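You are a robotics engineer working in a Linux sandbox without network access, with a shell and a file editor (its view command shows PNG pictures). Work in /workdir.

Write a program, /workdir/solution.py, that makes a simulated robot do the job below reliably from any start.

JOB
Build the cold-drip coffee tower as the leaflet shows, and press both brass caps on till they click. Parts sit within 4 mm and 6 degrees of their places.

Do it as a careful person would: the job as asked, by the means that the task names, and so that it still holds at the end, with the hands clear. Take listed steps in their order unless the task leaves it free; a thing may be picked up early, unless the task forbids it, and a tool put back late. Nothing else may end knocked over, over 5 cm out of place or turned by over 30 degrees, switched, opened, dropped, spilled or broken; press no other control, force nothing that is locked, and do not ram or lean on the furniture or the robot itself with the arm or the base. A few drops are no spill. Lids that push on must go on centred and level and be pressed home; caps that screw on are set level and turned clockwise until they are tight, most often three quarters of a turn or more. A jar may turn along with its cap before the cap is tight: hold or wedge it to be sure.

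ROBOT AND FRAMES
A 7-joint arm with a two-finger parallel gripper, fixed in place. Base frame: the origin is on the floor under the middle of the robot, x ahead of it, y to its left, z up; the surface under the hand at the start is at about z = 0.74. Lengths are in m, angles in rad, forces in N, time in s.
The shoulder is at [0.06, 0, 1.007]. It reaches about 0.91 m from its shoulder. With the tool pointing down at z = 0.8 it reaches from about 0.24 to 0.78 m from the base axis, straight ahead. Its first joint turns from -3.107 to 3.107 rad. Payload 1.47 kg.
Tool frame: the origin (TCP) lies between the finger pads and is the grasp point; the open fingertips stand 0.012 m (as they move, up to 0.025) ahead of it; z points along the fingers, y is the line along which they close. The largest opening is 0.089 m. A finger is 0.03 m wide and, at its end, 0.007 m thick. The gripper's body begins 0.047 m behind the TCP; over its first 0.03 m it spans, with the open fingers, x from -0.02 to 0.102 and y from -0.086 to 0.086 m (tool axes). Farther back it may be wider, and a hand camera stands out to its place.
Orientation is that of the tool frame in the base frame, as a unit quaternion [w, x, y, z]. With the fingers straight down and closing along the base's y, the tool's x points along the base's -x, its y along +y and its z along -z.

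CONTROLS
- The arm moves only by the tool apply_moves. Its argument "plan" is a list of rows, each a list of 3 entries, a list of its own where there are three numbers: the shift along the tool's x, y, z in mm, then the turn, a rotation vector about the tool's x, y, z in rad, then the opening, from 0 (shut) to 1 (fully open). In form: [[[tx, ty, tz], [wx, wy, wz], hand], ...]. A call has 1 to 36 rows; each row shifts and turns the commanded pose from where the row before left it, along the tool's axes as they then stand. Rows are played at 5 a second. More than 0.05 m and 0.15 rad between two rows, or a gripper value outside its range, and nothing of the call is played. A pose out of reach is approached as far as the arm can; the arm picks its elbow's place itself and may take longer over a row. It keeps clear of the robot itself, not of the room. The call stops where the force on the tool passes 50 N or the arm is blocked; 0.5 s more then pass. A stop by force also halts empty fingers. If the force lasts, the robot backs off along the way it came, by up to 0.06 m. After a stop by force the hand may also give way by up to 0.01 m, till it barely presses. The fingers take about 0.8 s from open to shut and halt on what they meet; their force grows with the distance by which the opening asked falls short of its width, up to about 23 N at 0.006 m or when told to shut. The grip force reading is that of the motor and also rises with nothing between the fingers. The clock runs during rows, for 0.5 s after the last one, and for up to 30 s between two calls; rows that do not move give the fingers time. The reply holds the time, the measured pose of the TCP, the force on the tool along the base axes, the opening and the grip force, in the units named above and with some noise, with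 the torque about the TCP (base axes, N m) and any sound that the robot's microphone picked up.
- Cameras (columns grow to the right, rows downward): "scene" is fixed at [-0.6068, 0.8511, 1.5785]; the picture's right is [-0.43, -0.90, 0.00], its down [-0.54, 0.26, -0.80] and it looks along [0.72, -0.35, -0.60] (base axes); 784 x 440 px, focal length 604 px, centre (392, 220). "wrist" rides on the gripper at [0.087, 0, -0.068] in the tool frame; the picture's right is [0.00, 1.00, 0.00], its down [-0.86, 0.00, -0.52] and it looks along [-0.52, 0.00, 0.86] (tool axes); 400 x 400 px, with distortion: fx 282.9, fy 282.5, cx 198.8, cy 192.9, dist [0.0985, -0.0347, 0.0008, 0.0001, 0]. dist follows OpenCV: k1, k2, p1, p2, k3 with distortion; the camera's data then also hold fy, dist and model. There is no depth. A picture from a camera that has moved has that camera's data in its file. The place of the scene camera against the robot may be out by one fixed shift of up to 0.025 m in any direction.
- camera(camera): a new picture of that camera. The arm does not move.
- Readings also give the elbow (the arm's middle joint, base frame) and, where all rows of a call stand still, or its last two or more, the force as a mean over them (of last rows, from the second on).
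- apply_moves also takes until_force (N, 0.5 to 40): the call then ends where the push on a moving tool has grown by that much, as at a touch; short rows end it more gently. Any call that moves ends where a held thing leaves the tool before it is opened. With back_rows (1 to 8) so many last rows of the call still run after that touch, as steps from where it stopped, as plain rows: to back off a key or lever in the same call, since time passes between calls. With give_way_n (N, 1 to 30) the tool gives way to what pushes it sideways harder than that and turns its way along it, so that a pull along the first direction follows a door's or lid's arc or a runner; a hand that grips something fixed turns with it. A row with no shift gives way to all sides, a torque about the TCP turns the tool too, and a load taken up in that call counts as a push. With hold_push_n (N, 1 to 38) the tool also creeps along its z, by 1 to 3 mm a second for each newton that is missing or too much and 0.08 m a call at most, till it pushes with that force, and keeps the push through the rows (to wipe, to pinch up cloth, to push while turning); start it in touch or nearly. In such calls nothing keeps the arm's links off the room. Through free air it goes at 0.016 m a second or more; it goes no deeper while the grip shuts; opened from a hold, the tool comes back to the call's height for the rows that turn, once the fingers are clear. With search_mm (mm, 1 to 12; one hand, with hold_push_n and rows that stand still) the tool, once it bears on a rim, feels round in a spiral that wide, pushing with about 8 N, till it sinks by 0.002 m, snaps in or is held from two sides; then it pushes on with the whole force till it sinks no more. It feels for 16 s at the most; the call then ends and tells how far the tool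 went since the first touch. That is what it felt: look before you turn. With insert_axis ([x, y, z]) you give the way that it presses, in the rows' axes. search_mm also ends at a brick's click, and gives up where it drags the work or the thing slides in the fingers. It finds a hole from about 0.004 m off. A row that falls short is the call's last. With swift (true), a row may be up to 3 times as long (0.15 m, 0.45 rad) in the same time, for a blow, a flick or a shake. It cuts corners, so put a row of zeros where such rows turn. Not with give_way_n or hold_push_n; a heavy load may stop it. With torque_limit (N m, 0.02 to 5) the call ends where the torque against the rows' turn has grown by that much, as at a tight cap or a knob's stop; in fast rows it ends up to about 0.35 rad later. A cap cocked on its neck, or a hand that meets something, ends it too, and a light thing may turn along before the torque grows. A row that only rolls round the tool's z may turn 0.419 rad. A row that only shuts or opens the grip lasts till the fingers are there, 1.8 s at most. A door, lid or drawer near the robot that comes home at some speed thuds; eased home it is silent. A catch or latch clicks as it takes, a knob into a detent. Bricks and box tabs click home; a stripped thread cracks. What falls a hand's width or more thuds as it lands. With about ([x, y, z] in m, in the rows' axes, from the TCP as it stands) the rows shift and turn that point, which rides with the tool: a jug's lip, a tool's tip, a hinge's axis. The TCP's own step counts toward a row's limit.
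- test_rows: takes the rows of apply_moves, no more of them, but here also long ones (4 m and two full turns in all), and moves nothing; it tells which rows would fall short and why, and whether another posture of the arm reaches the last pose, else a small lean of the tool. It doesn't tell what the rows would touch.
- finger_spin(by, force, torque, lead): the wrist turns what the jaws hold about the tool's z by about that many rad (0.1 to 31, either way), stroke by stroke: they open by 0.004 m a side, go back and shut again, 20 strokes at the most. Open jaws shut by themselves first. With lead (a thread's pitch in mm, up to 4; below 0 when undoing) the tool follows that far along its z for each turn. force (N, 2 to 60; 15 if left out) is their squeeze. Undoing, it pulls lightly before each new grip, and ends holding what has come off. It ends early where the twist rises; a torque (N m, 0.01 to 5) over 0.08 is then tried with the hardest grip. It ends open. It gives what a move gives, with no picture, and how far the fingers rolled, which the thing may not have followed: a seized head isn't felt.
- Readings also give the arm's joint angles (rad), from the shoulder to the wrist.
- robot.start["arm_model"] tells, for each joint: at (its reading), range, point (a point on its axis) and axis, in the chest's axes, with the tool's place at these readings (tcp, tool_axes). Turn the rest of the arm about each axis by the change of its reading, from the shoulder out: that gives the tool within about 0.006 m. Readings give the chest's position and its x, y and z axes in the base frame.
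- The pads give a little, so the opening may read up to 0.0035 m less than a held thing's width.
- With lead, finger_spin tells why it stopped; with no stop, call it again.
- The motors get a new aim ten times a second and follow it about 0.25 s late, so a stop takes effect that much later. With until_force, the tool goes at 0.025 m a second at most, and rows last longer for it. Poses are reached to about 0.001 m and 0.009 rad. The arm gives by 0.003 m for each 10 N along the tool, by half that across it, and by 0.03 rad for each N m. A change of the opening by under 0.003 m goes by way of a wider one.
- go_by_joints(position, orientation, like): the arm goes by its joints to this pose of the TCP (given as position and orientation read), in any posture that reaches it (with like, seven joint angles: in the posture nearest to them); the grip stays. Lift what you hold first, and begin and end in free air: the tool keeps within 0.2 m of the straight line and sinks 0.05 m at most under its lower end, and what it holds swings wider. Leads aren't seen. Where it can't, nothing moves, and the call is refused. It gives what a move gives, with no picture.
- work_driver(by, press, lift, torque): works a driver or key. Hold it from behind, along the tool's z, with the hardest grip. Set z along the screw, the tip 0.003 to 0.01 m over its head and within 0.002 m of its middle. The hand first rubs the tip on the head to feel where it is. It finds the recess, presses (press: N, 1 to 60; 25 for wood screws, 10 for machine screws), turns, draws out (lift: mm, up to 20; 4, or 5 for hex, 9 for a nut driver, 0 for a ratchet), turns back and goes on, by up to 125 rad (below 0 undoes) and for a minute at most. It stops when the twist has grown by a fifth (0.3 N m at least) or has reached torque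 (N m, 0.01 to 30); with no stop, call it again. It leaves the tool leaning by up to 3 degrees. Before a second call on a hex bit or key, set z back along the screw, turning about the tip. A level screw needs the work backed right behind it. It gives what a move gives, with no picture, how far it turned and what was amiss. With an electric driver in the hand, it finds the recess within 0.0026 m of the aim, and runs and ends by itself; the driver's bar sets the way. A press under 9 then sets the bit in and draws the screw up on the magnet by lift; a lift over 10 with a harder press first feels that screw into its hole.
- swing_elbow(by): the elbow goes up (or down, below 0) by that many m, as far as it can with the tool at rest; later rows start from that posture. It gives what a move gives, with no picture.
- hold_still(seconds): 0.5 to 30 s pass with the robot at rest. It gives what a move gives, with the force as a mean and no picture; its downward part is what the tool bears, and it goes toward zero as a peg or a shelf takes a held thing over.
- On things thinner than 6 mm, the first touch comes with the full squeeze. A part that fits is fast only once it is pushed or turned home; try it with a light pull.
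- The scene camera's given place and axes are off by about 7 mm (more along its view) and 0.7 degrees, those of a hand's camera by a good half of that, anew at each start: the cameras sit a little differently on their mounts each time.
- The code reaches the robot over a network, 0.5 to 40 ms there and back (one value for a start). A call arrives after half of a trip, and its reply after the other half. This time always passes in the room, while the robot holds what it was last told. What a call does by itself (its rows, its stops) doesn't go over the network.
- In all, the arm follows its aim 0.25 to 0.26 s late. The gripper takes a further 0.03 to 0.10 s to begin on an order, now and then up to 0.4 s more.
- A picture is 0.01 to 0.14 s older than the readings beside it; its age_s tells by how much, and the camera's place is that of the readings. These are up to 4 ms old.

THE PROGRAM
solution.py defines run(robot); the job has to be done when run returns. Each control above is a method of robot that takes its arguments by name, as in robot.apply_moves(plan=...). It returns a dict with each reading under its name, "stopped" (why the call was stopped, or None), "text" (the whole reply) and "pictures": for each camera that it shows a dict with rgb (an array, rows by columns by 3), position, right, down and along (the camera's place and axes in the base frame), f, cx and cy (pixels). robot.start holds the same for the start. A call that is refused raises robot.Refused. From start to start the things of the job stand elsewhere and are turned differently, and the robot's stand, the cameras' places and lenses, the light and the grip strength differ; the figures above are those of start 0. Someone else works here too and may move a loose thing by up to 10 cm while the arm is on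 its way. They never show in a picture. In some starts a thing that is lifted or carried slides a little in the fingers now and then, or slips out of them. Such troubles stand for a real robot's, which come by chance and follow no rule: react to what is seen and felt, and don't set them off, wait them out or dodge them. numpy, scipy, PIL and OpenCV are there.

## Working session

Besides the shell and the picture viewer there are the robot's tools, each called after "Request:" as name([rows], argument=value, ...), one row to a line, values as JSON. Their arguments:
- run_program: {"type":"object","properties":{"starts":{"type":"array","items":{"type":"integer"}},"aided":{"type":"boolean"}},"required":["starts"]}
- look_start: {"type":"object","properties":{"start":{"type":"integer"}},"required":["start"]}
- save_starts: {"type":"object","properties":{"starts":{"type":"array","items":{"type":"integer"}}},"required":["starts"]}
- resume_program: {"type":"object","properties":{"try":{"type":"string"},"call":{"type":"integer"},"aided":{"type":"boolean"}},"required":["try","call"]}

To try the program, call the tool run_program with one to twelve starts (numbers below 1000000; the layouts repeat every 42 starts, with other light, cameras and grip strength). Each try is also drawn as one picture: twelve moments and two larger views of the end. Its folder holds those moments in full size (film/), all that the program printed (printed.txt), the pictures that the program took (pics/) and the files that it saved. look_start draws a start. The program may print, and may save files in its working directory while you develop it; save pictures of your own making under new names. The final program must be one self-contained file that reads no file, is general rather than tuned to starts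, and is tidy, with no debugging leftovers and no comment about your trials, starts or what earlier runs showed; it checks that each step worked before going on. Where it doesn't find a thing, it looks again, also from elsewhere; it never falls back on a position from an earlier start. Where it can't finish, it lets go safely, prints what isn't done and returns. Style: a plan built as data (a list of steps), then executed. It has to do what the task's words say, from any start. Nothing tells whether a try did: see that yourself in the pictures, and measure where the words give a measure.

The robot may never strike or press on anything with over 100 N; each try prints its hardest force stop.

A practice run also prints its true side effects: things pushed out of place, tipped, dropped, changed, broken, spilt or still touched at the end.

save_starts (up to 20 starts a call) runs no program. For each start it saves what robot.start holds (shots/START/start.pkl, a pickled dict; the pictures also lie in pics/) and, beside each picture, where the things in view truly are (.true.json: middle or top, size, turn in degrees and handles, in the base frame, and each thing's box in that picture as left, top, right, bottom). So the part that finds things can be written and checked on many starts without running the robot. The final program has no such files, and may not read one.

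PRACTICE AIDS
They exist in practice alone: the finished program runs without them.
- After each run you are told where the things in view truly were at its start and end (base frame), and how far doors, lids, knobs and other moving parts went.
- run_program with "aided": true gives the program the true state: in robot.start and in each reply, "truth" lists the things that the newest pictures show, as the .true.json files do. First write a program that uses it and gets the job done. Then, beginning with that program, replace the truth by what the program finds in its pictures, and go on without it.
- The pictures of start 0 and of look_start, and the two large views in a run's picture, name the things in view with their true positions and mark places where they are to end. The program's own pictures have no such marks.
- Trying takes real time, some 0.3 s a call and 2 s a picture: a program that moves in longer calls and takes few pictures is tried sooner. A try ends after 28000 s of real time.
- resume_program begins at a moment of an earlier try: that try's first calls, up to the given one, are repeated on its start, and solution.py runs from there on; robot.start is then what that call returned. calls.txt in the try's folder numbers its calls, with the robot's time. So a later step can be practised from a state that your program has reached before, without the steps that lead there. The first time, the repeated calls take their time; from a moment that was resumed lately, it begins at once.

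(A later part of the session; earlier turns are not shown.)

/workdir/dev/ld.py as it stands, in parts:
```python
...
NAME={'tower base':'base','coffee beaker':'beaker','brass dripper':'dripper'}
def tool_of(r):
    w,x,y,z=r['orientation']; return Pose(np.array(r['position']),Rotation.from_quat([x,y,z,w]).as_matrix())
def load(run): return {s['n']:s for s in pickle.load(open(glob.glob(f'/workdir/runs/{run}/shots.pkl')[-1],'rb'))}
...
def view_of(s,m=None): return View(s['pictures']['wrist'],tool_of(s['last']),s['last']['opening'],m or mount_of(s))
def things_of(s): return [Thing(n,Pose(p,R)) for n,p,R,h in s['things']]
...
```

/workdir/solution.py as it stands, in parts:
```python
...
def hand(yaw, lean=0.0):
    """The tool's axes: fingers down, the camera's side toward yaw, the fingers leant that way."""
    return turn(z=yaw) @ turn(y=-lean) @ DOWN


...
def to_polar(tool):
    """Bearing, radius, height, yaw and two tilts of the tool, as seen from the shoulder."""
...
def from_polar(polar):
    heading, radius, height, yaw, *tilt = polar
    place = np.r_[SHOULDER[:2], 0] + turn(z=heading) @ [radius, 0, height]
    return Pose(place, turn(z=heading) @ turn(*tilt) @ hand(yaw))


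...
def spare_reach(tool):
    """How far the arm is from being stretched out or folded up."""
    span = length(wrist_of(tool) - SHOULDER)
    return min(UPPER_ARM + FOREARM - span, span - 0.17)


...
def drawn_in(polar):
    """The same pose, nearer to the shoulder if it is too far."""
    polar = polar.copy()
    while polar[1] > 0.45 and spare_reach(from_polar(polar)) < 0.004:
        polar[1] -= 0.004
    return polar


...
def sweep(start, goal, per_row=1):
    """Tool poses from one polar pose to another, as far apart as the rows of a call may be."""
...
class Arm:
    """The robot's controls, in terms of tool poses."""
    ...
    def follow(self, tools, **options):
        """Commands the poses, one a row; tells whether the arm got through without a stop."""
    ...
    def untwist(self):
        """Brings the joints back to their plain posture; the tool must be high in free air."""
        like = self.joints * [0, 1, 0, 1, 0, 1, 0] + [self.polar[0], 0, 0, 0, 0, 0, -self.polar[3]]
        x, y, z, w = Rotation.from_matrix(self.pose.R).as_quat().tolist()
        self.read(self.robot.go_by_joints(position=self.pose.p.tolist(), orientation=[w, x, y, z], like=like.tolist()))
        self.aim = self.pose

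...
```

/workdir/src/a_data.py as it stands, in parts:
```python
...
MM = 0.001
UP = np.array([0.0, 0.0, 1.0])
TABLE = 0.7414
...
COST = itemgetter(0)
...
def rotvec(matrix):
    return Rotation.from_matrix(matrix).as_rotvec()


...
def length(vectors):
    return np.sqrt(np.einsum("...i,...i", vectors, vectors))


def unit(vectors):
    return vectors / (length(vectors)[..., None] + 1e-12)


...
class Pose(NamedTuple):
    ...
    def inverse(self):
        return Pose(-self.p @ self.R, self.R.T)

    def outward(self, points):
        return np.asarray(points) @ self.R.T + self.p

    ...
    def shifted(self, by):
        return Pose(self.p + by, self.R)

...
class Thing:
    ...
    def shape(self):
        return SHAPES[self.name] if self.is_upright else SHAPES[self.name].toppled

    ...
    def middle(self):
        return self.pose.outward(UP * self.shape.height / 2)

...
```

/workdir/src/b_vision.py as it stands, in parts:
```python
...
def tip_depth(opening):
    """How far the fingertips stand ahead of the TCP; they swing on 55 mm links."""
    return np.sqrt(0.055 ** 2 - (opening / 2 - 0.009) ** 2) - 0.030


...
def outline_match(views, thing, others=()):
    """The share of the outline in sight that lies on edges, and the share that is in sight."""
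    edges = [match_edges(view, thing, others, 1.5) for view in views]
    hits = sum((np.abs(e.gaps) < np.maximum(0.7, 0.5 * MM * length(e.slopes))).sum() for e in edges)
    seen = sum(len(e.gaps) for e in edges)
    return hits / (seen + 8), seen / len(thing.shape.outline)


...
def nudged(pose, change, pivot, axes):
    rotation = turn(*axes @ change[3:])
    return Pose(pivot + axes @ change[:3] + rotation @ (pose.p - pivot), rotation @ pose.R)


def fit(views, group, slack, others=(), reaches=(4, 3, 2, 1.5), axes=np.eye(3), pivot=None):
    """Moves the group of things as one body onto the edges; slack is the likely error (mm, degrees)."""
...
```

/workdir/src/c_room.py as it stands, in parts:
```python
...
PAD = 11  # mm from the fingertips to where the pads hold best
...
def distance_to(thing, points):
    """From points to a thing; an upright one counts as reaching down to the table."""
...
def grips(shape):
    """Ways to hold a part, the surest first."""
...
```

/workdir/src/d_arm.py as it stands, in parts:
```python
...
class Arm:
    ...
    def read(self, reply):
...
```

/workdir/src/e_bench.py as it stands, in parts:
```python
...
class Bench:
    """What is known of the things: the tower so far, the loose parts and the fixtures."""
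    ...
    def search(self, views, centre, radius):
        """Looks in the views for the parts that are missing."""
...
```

```bash
cd /workdir && export OMP_NUM_THREADS=1 OPENBLAS_NUM_THREADS=1 && ls runs | tail -20 && grep -n -A14 "== fit dark post 1" runs/013_start11/log.txt | cut -c1-200 | head -30
cat > dev/theld.py <<'E'
exec(open('/workdir/dev/ld.py').read())
import re
def cases(run):
    S=load(run); L=list(S.values()); log=open(f'/workdir/runs/{run}/log.txt').read().split('\n')
    for a,s in zip(L,L[1:]):
        if s['who'].startswith('seat_held') and a['who'].startswith('pick'):
            l=[x for x in log if re.search(r'#%d '%(a['n']+2),x)][0]
            p=np.array(re.search(r'p=\[(.*?)\]',l).group(1).split(),float)*MM
            th=things_of(s); part=[t for t,x in zip(th,s['things']) if x[3]][0]
            ip=part.pose.inverse()@Pose(p,tool_of(a['last']).R)
            if part.shape.is_round: ip=ip.shifted(-ip.R[:,1]*(ip.R[:,1]@ip.p))
            yield s,th,part,ip
if __name__=='__main__':
  for run in sys.argv[1:]:
    print(run)
    for s,things,part,ip in cases(run):
        view=view_of(s); across=view.tool.R[:,1]; ahead=unit(np.cross(across,UP)); axes=np.c_[ahead,across,np.cross(ahead,across)]
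        exp=view.tool@ip.inverse(); pads=view.tool.outward(UP*(tip_depth(view.opening)-PAD*MM/2))
        x=min([x for x in s['truth'] if NAME.get(x['name'],x['name'])==part.name],key=lambda x:length(x['centre']-pads))
        def best(tips,slack):
            o=[]
            for down,tip in itertools.product(np.arange(-3,16,3)*MM,tips):
                part.pose=nudged(exp,np.array([0,0,-down,0,tip,0]),pads,axes); fit([view],[part],slack,things,(3,2,1.5),axes,pads)
                o.append((4*abs(down)-outline_match([view],part,things)[0],part.pose))
            c,part.pose=min(o,key=COST); return -c,np.degrees(length(rotvec(part.pose.R@exp.R.T))),(part.middle-x['centre'])@axes*1000
        T=(0,-.12,.12,-.24,.24)
        r=[best([0],(.03,.05,3,.1,.1,.5)),best([0],(.7,.3,3,.1,.1,.5)),best(T,(.7,.3,3,.3,2,.5)),best(T,(.03,.05,3,.3,2,.5))]
        if x['tilt']>=1 or r[3][1]>1.5 or r[0][0]<.35 or abs(r[0][2][2])>1.5: print(f"{part.name:12} T{x['tilt']}",' | '.join(f'{a:.2f} {b:.1f} {c[0]:.1f},{c[2]:.1f}' for a,b,c in r))
E
(python dev/theld.py 012_start6 012_start13 013_start4 013_start8 > /tmp/a.txt 2>&1 &  python dev/theld.py 013_start15 013_start11 013_start14 > /tmp/b.txt 2>&1; wait); cat /tmp/a.txt /tmp/b.txt
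```

```text
011_start11
011_start12
011_start13
011_start22
011_start3
011_start6
012_start11
012_start13
012_start4
012_start6
013_start11
013_start14
013_start15
013_start4
013_start8
013_start9
014_start1
014_start11
014_start2
014_start3
73:  85.7 == fit dark post 1
74-  85.7     TAKE dark post cost 0.2/0.0 [ 0.  0. 87.] [0. 0.] w 34 spare 202 yaw 0.1
75-  88.5 #43 go_over<travel<pick n=8 p=[472.3 308.3 913.7] err=[-0.1 -3.4 -0.6] 0.2d F=[ 0.2 -0.4  0.1] w=88.3/89    
76-  88.5 #44 look pick<fit<build
77-  88.5     fit sight dark post moved [-0.2 -0.1 -0. ] [-0.1  0.1  0. ] s=0.74/0.90 tilt 0.2 dT=[ 0.3 -0.5  0.4] tiltT=0
78-  90.0 #45 pick<fit<build n=2 p=[472.2 308.5 913.7] err=[-0.2 -2.2 -0.4] 0.1d F=[-0.  -0.1  0. ] w=33.9/34    
79-  93.8 #46 pick<fit<build n=16 p=[473.4 311.9 842.3] err=[1.  0.3 2. ] 0.2d F=[-1.1  0.8  0.3] w=33.9/34 {'until_force': 4}   
80-  93.8 #47 look pick<fit<build
81-  93.8     fit sight dark post moved [-0.6 -0.4 -0. ] [ 0.3 -0.2  0. ] s=0.82/1.66 tilt 0.3 dT=[-0.3 -0.8  0.4] tiltT=0
82-  95.1 #48 pick<fit<build n=4 p=[470.9 311.4 835.8] err=[-0.1  0.6  0.9] 0.3d F=[-0.6 -1.  -0.2] w=33.9/34 {'until_force': 4}   
83-  96.4 #49 pick<fit<build n=2 p=[471.  311.4 836. ] err=[0.  0.4 0.8] 0.2d F=[ 0.1 -0.   0.2] w=21.3/0    
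84-  97.7 #50 pick<fit<build n=4 p=[471.8 311.8 872.1] err=[0.8 0.8 1.9] 0.2d F=[0.2 0.1 0.4] w=21.3/0    
85- 101.5 #51 go_over<travel<seat_held n=16 p=[280.5 529.  892.7] err=[-0.1 -0.2 -1.3] 0.2d F=[ 0.1  0.1 -0.6] w=21.3/0    
86- 101.5 #52 look seat_held<fit<build
87- 101.5     HELD dark post moved [0.3 0.1 0. ] [-0.1  0.2 -0. ] s=0.67/0.51 tilt 0.1 dT=[-0.5 -0.8  0. ] tiltT=1
012_start6
dark post    T1 0.50 0.1 1.1,-0.2 | 0.53 0.1 1.7,-0.7 | 0.81 0.6 1.7,-0.7 | 0.79 0.6 1.1,-0.1
pale post    T1 0.83 0.1 -0.2,-0.0 | 0.82 0.1 0.2,-0.2 | 0.81 0.3 0.1,-0.1 | 0.80 0.4 -0.1,0.1
pale post    T1 0.69 0.0 0.4,-0.1 | 0.67 0.1 0.2,0.1 | 0.82 0.3 0.1,0.1 | 0.68 0.2 0.4,-0.1
water flask  T1 0.78 0.1 0.2,0.8 | 0.82 0.1 0.4,0.7 | 0.83 0.3 0.5,0.6 | 0.80 0.3 0.3,0.8
012_start13
dark post    T1 0.47 0.0 0.6,-0.5 | 0.67 0.0 1.5,-1.4 | 0.73 4.8 2.0,1.4 | 0.74 5.3 1.4,2.3
dark post    T0 0.72 0.1 0.8,-0.5 | 0.78 0.2 1.2,-0.9 | 0.76 0.5 1.1,-0.9 | 0.72 3.4 1.3,1.2
dark shelf   T3 0.35 0.2 0.5,-2.6 | 0.35 0.4 0.5,-2.7 | 0.86 2.9 0.6,0.0 | 0.60 2.2 0.7,-0.1
pale post    T1 0.75 0.1 0.2,-0.0 | 0.74 0.1 0.3,-0.1 | 0.77 0.8 0.9,-1.1 | 0.76 0.3 0.2,-0.2
pale shelf   T1 0.56 0.2 -0.1,0.9 | 0.94 0.1 0.3,0.4 | 0.94 0.5 0.3,0.3 | 0.62 0.5 -0.1,1.0
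dripper      T1 0.78 0.0 0.9,0.4 | 0.79 0.0 1.2,0.1 | 0.79 0.1 1.3,0.1 | 0.78 0.1 0.9,0.4
013_start4
dark post    T1 0.76 0.0 0.6,-0.0 | 0.82 0.1 1.2,-0.4 | 0.81 0.2 1.2,-0.5 | 0.71 0.2 0.6,0.2
dark shelf   T1 0.73 0.0 0.4,-0.5 | 0.91 0.3 0.3,-0.7 | 0.93 0.5 0.3,-0.7 | 0.70 0.3 0.4,-0.6
grounds cup  T1 0.71 0.1 0.4,-0.2 | 0.70 0.1 0.4,-0.2 | 0.72 0.2 0.5,-0.3 | 0.71 0.2 0.4,-0.2
mesh filter  T0 0.73 0.0 0.3,0.4 | 0.71 0.0 0.1,0.6 | 0.73 5.2 -0.2,-0.1 | 0.73 4.8 -0.5,0.4
pale post    T1 0.57 0.1 0.0,0.4 | 0.57 0.1 -0.3,0.6 | 0.84 1.0 0.2,0.0 | 0.83 0.9 -0.1,0.2
pale shelf   T1 0.53 0.3 0.1,-0.6 | 0.91 0.3 0.0,-0.3 | 0.93 0.4 -0.0,-0.2 | 0.57 0.5 0.1,-0.4
013_start8
dark post    T1 0.72 0.1 0.6,-0.3 | 0.81 0.1 1.3,-1.0 | 0.84 0.4 1.3,-0.9 | 0.80 0.6 0.6,-0.2
dark post    T1 0.76 0.1 0.3,-0.3 | 0.76 0.1 0.3,-0.3 | 0.77 0.4 0.5,-0.3 | 0.77 0.4 0.3,0.0
grounds cup  T1 0.33 0.1 0.5,1.8 | 0.37 0.0 0.0,2.1 | 0.37 0.2 0.1,2.1 | 0.35 6.7 -0.5,2.7
drip ring    T1 0.77 0.0 0.5,-0.8 | 0.78 0.0 0.3,-0.6 | 0.79 0.3 0.2,-0.5 | 0.77 0.1 0.5,-0.8
pale post    T1 0.80 0.1 1.3,-0.8 | 0.80 0.1 1.2,-0.7 | 0.80 0.4 1.2,-0.7 | 0.80 0.4 1.3,-0.8
013_start15
dark post    T1 0.63 0.1 0.7,-0.6 | 0.61 0.1 1.0,-0.4 | 0.76 0.2 1.0,-0.5 | 0.66 6.2 1.6,3.0
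dark post    T0 0.73 0.0 0.6,-0.3 | 0.73 0.1 1.0,-0.6 | 0.80 0.2 0.9,-0.6 | 0.73 5.7 1.4,2.6
dark post    T1 0.46 0.1 0.2,-1.0 | 0.57 0.1 1.1,-1.7 | 0.79 0.9 0.7,-1.1 | 0.86 1.0 0.3,-0.7
grounds cup  T3 0.64 0.1 -1.1,0.6 | 0.68 0.0 -0.6,0.3 | 0.66 0.3 -0.7,0.3 | 0.65 0.5 -1.1,0.6
mesh filter  T0 0.59 0.0 0.1,0.0 | 0.62 0.0 0.1,-0.1 | 0.71 5.0 -0.1,1.9 | 0.70 2.0 0.3,1.4
pale post    T1 0.79 0.0 0.2,-0.8 | 0.82 0.1 0.9,-1.3 | 0.86 0.7 0.5,-0.7 | 0.81 0.8 0.3,-0.7
pale post    T1 0.80 0.1 0.6,-0.5 | 0.80 0.1 1.2,-0.8 | 0.83 0.5 0.7,-0.5 | 0.79 0.5 0.6,-0.4
pale shelf   T1 0.68 0.3 -1.5,0.5 | 0.79 0.3 -1.0,0.3 | 0.86 0.9 -1.1,0.7 | 0.74 0.8 -1.5,0.8
brass cap    T0 0.65 0.0 0.6,-0.6 | 0.65 0.0 0.4,-0.4 | 0.67 0.5 0.4,-0.4 | 0.68 5.8 0.6,-0.6
dripper      T1 0.87 0.0 0.2,-0.3 | 0.89 0.0 0.4,-0.5 | 0.88 0.1 0.3,-0.4 | 0.88 0.2 0.2,-0.3
flask lid    T1 0.73 0.0 -0.1,-0.3 | 0.74 0.0 0.0,-0.5 | 0.75 0.6 -0.0,-0.4 | 0.73 0.7 -0.2,-0.2
013_start11
dark post    T1 0.47 0.0 0.6,0.1 | 0.74 0.0 1.5,-0.6 | 0.72 0.2 1.5,-0.6 | 0.60 0.6 0.7,0.3
dark post    T1 0.69 0.1 1.3,-0.6 | 0.68 0.1 1.6,-1.0 | 0.73 0.2 1.5,-0.9 | 0.73 0.2 1.3,-0.6
pale post    T1 0.70 0.2 0.7,-0.1 | 0.80 0.2 0.4,0.1 | 0.81 0.9 0.9,-0.5 | 0.81 0.7 0.7,-0.3
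brass cap    T0 0.60 0.0 0.6,0.3 | 0.60 0.0 0.3,0.6 | 0.64 4.8 0.5,0.9 | 0.62 4.8 0.7,0.6
dripper      T5 0.56 0.0 -0.2,0.4 | 0.57 0.0 0.1,0.2 | 0.57 0.6 0.3,0.1 | 0.55 0.3 -0.1,0.4
013_start14
dark post    T0 0.44 0.0 1.4,-0.3 | 0.67 0.0 1.9,-0.6 | 0.66 0.2 2.0,-0.7 | 0.62 6.6 2.4,3.8
dark post    T1 0.74 0.0 1.0,0.3 | 0.74 0.1 1.5,-0.3 | 0.74 0.5 1.7,-0.7 | 0.71 0.2 1.0,0.0
mesh filter  T0 0.61 0.0 -0.5,2.9 | 0.60 0.0 -0.7,-0.1 | 0.65 5.3 -0.1,1.9 | 0.63 1.2 -0.4,2.5
pale post    T1 0.49 0.1 0.8,0.6 | 0.77 0.1 0.4,0.8 | 0.74 0.6 0.6,0.5 | 0.67 0.5 0.7,0.4
pale post    T1 0.56 0.1 1.2,-0.5 | 0.54 0.1 0.8,-0.2 | 0.76 0.5 0.9,-0.2 | 0.74 0.5 1.2,-0.5
pale shelf   T3 0.35 0.3 1.0,0.3 | 0.39 0.1 1.0,0.2 | 0.39 0.3 1.0,0.1 | 0.37 0.4 1.0,0.0
brass cap    T1 0.58 0.0 0.7,1.0 | 0.58 0.0 0.8,0.8 | 0.61 6.6 0.6,1.1 | 0.59 6.4 0.8,0.8
```

```bash
cd /workdir && export OMP_NUM_THREADS=1 OPENBLAS_NUM_THREADS=1 && cat > /tmp/t.py <<'E'
exec(open('/workdir/dev/ld.py').read())
for run in sys.argv[1:]:
    out=[]
    for s in load(run).values():
        if s['who'].startswith('seat_held'):
            th=things_of(s); b=Bench(th[0]); v=view_of(s)
            tw=[t for t,x in zip(th,s['things']) if not x[3] and t.name not in('leaflet',) and distance_to(th[0],np.r_[t.middle[:2],TABLE])<0]
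            held=[t for t,x in zip(th,s['things']) if x[3]][0]; held.pose=v.tool@grips(held.shape)[0].tool.inverse()
            def sc():
                fit([v],tw,(1,1,0,0,0,.5),th); r=np.array([outline_match([v],t,th) for t in tw]); w=r[:,1]*[len(t.shape.outline) for t in tw]
                return r[0,0],r[:,0]@w/w.sum()
            a=sc()
            for t in tw: t.pose=t.pose.shifted(np.array([.008,.006,0]))
            c=sc(); out.append('%.0f/%.0f(%.0f/%.0f)'%tuple(100*np.r_[a,c]))
    print(run,' '.join(out))
E
python /tmp/t.py 012_start6 012_start13 013_start4 013_start8 013_start15 013_start11 013_start14
```

```text
012_start6 90/90(47/47) 81/85(21/15) 72/79(26/18) 33/33(8/8) 79/76(52/22) 75/75(12/12) 66/68(47/25) 58/67(27/19) 69/67(23/15) 0/20(0/0) 67/61(43/26) 67/65(7/16) 76/67(3/11) 76/67(45/21) 41/61(23/15)
012_start13 79/79(45/45) 82/81(56/56) 88/89(48/41) 0/39(0/6) 91/74(74/45) 90/66(60/37) 88/57(75/38) 90/59(76/46) 91/80(75/38) 64/78(64/38) 73/72(60/48) 80/77(63/51) 91/85(79/54) 88/54(74/33) 82/61(68/31)
013_start4 84/84(46/46) 74/81(29/20) 86/89(46/28) 19/18(0/13) 86/75(28/22) 68/63(8/22) 90/66(34/32) 86/66(55/46) 87/73(12/20) 59/60(62/28) 69/63(51/39) 83/66(4/22) 86/73(68/48) 87/64(17/21) 83/61(54/30)
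013_start8 87/87(38/38) 75/81(22/16) 85/86(26/18) 64/54(5/4) 72/61(45/16) 82/71(20/13) 78/72(11/13) 86/74(27/15)
013_start15 92/92(39/39) 79/81(51/39) 68/72(33/27) 76/76(38/30) 82/80(36/29) 80/80(23/19) 85/84(17/16) 83/81(20/19) 81/82(54/41) 74/77(38/29) 79/81(36/27) 79/83(16/17) 43/43(7/7) 89/72(32/16) 90/70(49/25) 90/73(37/26) 76/72(21/18) 77/71(26/21) 50/66(19/49) 84/69(36/21) 67/68(30/18) 56/64(29/17) 86/71(38/21) 62/66(15/18)
013_start11 73/73(27/27) 62/69(27/22) 78/82(31/22) 78/81(30/21) 0/35(0/2) 83/60(27/13) 83/60(28/17) 88/70(21/17) 60/49(27/15) 68/66(37/20) 85/67(63/51) 33/47(37/20) 38/47(38/19) 65/54(46/22) 68/60(28/18) 79/57(22/17) 39/50(20/14) 34/50(22/17) 27/51(23/19) 31/49(26/16)
013_start14 79/79(46/46) 91/87(67/66) 91/88(65/63) 92/88(72/69) 83/85(43/36) 43/36(43/26) 92/71(63/45) 71/61(44/34) 72/62(39/33) 70/62(60/41) 81/58(74/46) 68/69(53/27) 0/0(0/0) 84/59(41/35) 36/62(30/41)
```

```bash
cd /workdir && cat src/*.py > solution.py && cat >> solution.py <<'E'

def run(robot):
    import pickle
    arm=Arm(robot); out={}
    t=sweep(arm.polar,np.array([0.9,.42,1.05,0,0,0])); arm.follow(t+t[-1:]*2); arm.untwist(); print(arm.joints)
    for r in (.3,.4,.5,.6):
      for lean in (.7,.95,1.2,1.45):
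        for yaw in (-2.6,-2.1,-1.57,-1.,-.5,0,.5,1.,1.57,2.1,2.6):
            g=Pose(from_polar([.9,r,.81,0,0,0]).p,hand(.9+yaw,lean)); pg=to_polar(g); over=drawn_in(np.r_[pg[:2],1.0,pg[3:]])
            path=[arm.aim,*sweep(arm.polar,over),*sweep(over,pg)]
            if len(path)>37: path=path[:1]+path[:0:-2][::-1]
            rows=[[(m.p/MM).tolist(),rotvec(m.R).tolist(),1] for m in (a.inverse()@b for a,b in zip(path,path[1:]))]
            try: o=robot.test_rows(plan=rows); o={k:v for k,v in o.items() if k!='pictures'}
            except robot.Refused as e: o={'text':'REF '+str(e)}
            out[r,lean,yaw]=o,spare_reach(g),len(rows)
    pickle.dump(out,open('rows.pkl','wb')); print(list(out.values())[0],list(out.values())[-1])
E
```

```text
(no output)
```

Request:
run_program(starts=[0], aided=true)

```text
start 0: the program ran to its end; ended at 12 s after 178 calls; force stops 0; side effects: none; picture: runs/015_start0/film.png
truly, at the start (base frame, m): tower base middle [0.281, 0.453, 0.764], turned -40.0 degrees; coffee beaker middle [0.083, 0.475, 0.781], turned -44.0 degrees; dark post middle [0.515, 0.3, 0.809], turned -34.0 degrees; pale post middle [0.571, 0.383, 0.8], turned -34.0 degrees; dark post middle [0.543, 0.342, 0.809], turned -34.0 degrees; pale post middle [0.599, 0.424, 0.8], turned -34.0 degrees; dark shelf middle [0.153, 0.625, 0.759], turned -49.0 degrees; pale shelf middle [0.217, 0.7, 0.759], turned -34.0 degrees; grounds cup middle [0.135, 0.404, 0.769], turned -21.0 degrees; mesh filter middle [0.224, 0.35, 0.756], turned -35.0 degrees; drip ring middle [0.28, 0.273, 0.75], turned -130.0 degrees; brass dripper middle [0.431, 0.366, 0.76], turned 9.0 degrees; water flask middle [0.463, 0.458, 0.779], turned -58.0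 degrees; flask lid middle [0.004, 0.536, 0.755], turned 5.0 degrees; brass cap middle [0.326, 0.234, 0.75], turned -54.0 degrees; brass cap middle [0.465, 0.253, 0.75], turned -96.0 degrees
truly, at the end (base frame, m): tower base middle [0.281, 0.453, 0.764], turned -40.0 degrees; coffee beaker middle [0.083, 0.475, 0.781], turned -44.0 degrees; dark post middle [0.515, 0.3, 0.809], turned -34.0 degrees; pale post middle [0.571, 0.383, 0.8], turned -34.0 degrees; dark post middle [0.543, 0.342, 0.809], turned -34.0 degrees; pale post middle [0.599, 0.424, 0.8], turned -34.0 degrees; dark shelf middle [0.153, 0.625, 0.759], turned -49.0 degrees; pale shelf middle [0.217, 0.7, 0.759], turned -34.0 degrees; grounds cup middle [0.135, 0.404, 0.769], turned -21.0 degrees; mesh filter middle [0.224, 0.35, 0.756], turned -35.0 degrees; drip ring middle [0.28, 0.273, 0.75], turned -130.0 degrees; brass dripper middle [0.431, 0.366, 0.76], turned 9.0 degrees; water flask middle [0.463, 0.458, 0.779], turned -58.0 degrees; flask lid middle [0.004, 0.536, 0.755], turned 5.0 degrees; brass cap middle [0.326, 0.234, 0.75], turned -54.0 degrees; brass cap middle [0.465, 0.253, 0.75], turned -96.0 degrees
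s the last pose from here)', 'would fall short': 'row 17, 18, 19, 20 (row 17: the arm is stretched; short by 0.032 m and 0.087 rad; no clear posture reaches the last pose from here)', 'truth': [{'name': 'tower base', 'centre': [0.281, 0.453, 0.764], 'size': [0.19, 0.11, 0.046], 'yaw': -40.0, 'tilt': 0, 'foot_top_z': [0.741, 0.787]}, {'name': 'coffee beaker', 'centre': [0.083, 0.475, 0.781], 'size': [0.056, 0.056, 0.078], 'yaw': -44.0, 'tilt': 0, 'foot_top_z': [0.742, 0.82]}, {'name': 'dark post', 'centre': [0.515, 0.3, 0.809], 'size': [0.022, 0.022, 0.12], 'yaw': -34.0, 'tilt': 0, 'foot_top_z': [0.749, 0.869]}, {'name': 'pale post', 'centre': [0.571, 0.383, 0.8], 'size': [0.022, 0.022, 0.102], 'yaw': -34.0, 'tilt': 0, 'foot_top_z': [0.749, 0.851]}, {'name': 'dark post', 'centre': [0.543, 0.342, 0.809], 'size': [0.022, 0.022, 0.12], 'yaw': -34.0, 'tilt': 0, 'foot_top_z': [0.749, 0.869]}, {'name': 'pale post', 'centre': [0.599, 0.424, 0.8], 'size': [0.022, 0.022, 0.102], 'yaw': -34.0, 'tilt': 0, 'foot_top_z': [0.749, 0.851]}, {'name': 'dark shelf', 'centre': [0.153, 0.625, 0.759], 'size': [0.164, 0.056, 0.012], 'yaw': -49.0, 'tilt': 0, 'foot_top_z': [0.753, 0.765]}, {'name': 'pale shelf', 'centre': [0.217, 0.7, 0.759], 'size': [0.164, 0.056, 0.012], 'yaw': -34.0, 'tilt': 0, 'foot_top_z': [0.753, 0.765]}, {'name': 'grounds cup', 'centre': [0.135, 0.404, 0.769], 'size': [0.056, 0.056, 0.054], 'yaw': -21.0, 'tilt': 0, 'foot_top_z': [0.742, 0.796]}, {'name': 'mesh filter', 'centre': [0.224, 0.35, 0.756], 'size': [0.047, 0.047, 0.03], 'yaw': -35.0, 'tilt': 0, 'foot_top_z': [0.741, 0.771]}, {'name': 'drip ring', 'centre': [0.28, 0.273, 0.75], 'size': [0.056, 0.056, 0.016], 'yaw': -130.0, 'tilt': 0, 'foot_top_z': [0.742, 0.758]}, {'name': 'brass dripper', 'centre': [0.431, 0.366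, 0.76], 'size': [0.042, 0.042, 0.036], 'yaw': 9.0, 'tilt': 0, 'foot_top_z': [0.741, 0.778]}, {'name': 'water flask', 'centre': [0.463, 0.458, 0.779], 'size': [0.058, 0.058, 0.074], 'yaw': -58.0, 'tilt': 0, 'foot_top_z': [0.741, 0.816]}, {'name': 'flask lid', 'centre': [0.004, 0.536, 0.755], 'size': [0.058, 0.058, 0.028], 'yaw': 5.0, 'tilt': 0, 'foot_top_z': [0.741, 0.769]}, {'name': 'brass cap', 'centre': [0.326, 0.234, 0.75], 'size': [0.022, 0.022, 0.017], 'yaw': -54.0, 'tilt': 0, 'foot_top_z': [0.742, 0.759]}, {'name': 'brass cap', 'centre': [0.465, 0.253, 0.75], 'size': [0.022, 0.022, 0.017], 'yaw': -96.0, 'tilt': 0, 'foot_top_z': [0.742, 0.759]}]}, np.float64(-0.15400831856568709), 20)
```

```bash
cd /workdir && python - <<'E'
import pickle,re,collections
o=pickle.load(open('runs/015_start0/rows.pkl','rb'))
why=collections.Counter()
print({k:v for k,v in list(o.values())[5][0].items() if k!='truth'})
for r in (.3,.4,.5,.6):
  for lean in (.7,.95,1.2,1.45):
    row=[]
    for yaw in (-2.6,-2.1,-1.57,-1.,-.5,0,.5,1.,1.57,2.1,2.6):
        d,sp,n=o[r,lean,yaw]; t=str(d.get('would fall short',d['text']))
        m=re.search(r'\(row (\d+): (.*?);',t)
        w=(m.group(2) if m else t)[:60]; why[w]+=1
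        row.append(f"{list(why).index(w)}{'' if not m else '@%d'%(n-int(m.group(1)))}{'*' if sp<.004 else ''}".ljust(6))
    print(r,str(lean).ljust(5),' '.join(row))
print(list(why))
E
```

```text
{'stopped': None, 'text': 'would fall short: row 9, 10, 11 (row 9: joint 4 at its end (1 is at the shoulder); short by 0.03 m and 0.0 rad; another posture of the arm reaches the last pose)', 'would fall short': 'row 9, 10, 11 (row 9: joint 4 at its end (1 is at the shoulder); short by 0.03 m and 0.0 rad; another posture of the arm reaches the last pose)'}
0.3 0.7   0      0      0      0      0*     1@2*   0*     0      0      0      0     
0.3 0.95  0      0      0      0      1@3*   1@5*   2@3*   0      0      0      0     
0.3 1.2   0      0      0      0      1@5*   1@7*   2@5*   0      0      0      0     
0.3 1.45  0      0      0      0      1@6*   2@6*   2@7*   0      0      0      0     
0.4 0.7   0      0      0      0      0      0      0      0      0      0      0     
0.4 0.95  0      0      0      0      0      0      0      0      0      0      0     
0.4 1.2   0      0      0      0      0      0      0      0      0      0      0     
0.4 1.45  0      0      0      0      0      3@3    0      0      0      0      0     
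0.5 0.7   0      0      0      0      0      0      0      0      0      0      0     
0.5 0.95  0      0      0      0      0      0      0      0      0      0      0     
0.5 1.2   4@2*   0      0      0      0      0      0      0      0      0      4@2*  
0.5 1.45  4@2*   0      0      0      0      0      0      0      0      0      4@2*  
0.6 0.7   4@3*   0      0      0      0      0      0      0      0      0      4@3*  
0.6 0.95  4@5*   4@1*   0      0      0      0      0      0      0      4@1*   4@5*  
0.6 1.2   4@5*   4@3*   0      0      0      0      0      0      0      4@3*   4@5*  
0.6 1.45  4@3*   4@5*   0      0      0      0      0      0      0      4@5*   4@3*  
['every row is in reach', 'joint 4 at its end (1 is at the shoulder)', "the arm would meet the robot's body", 'joint 6 at its end (1 is at the shoulder)', 'the arm is stretched']
```

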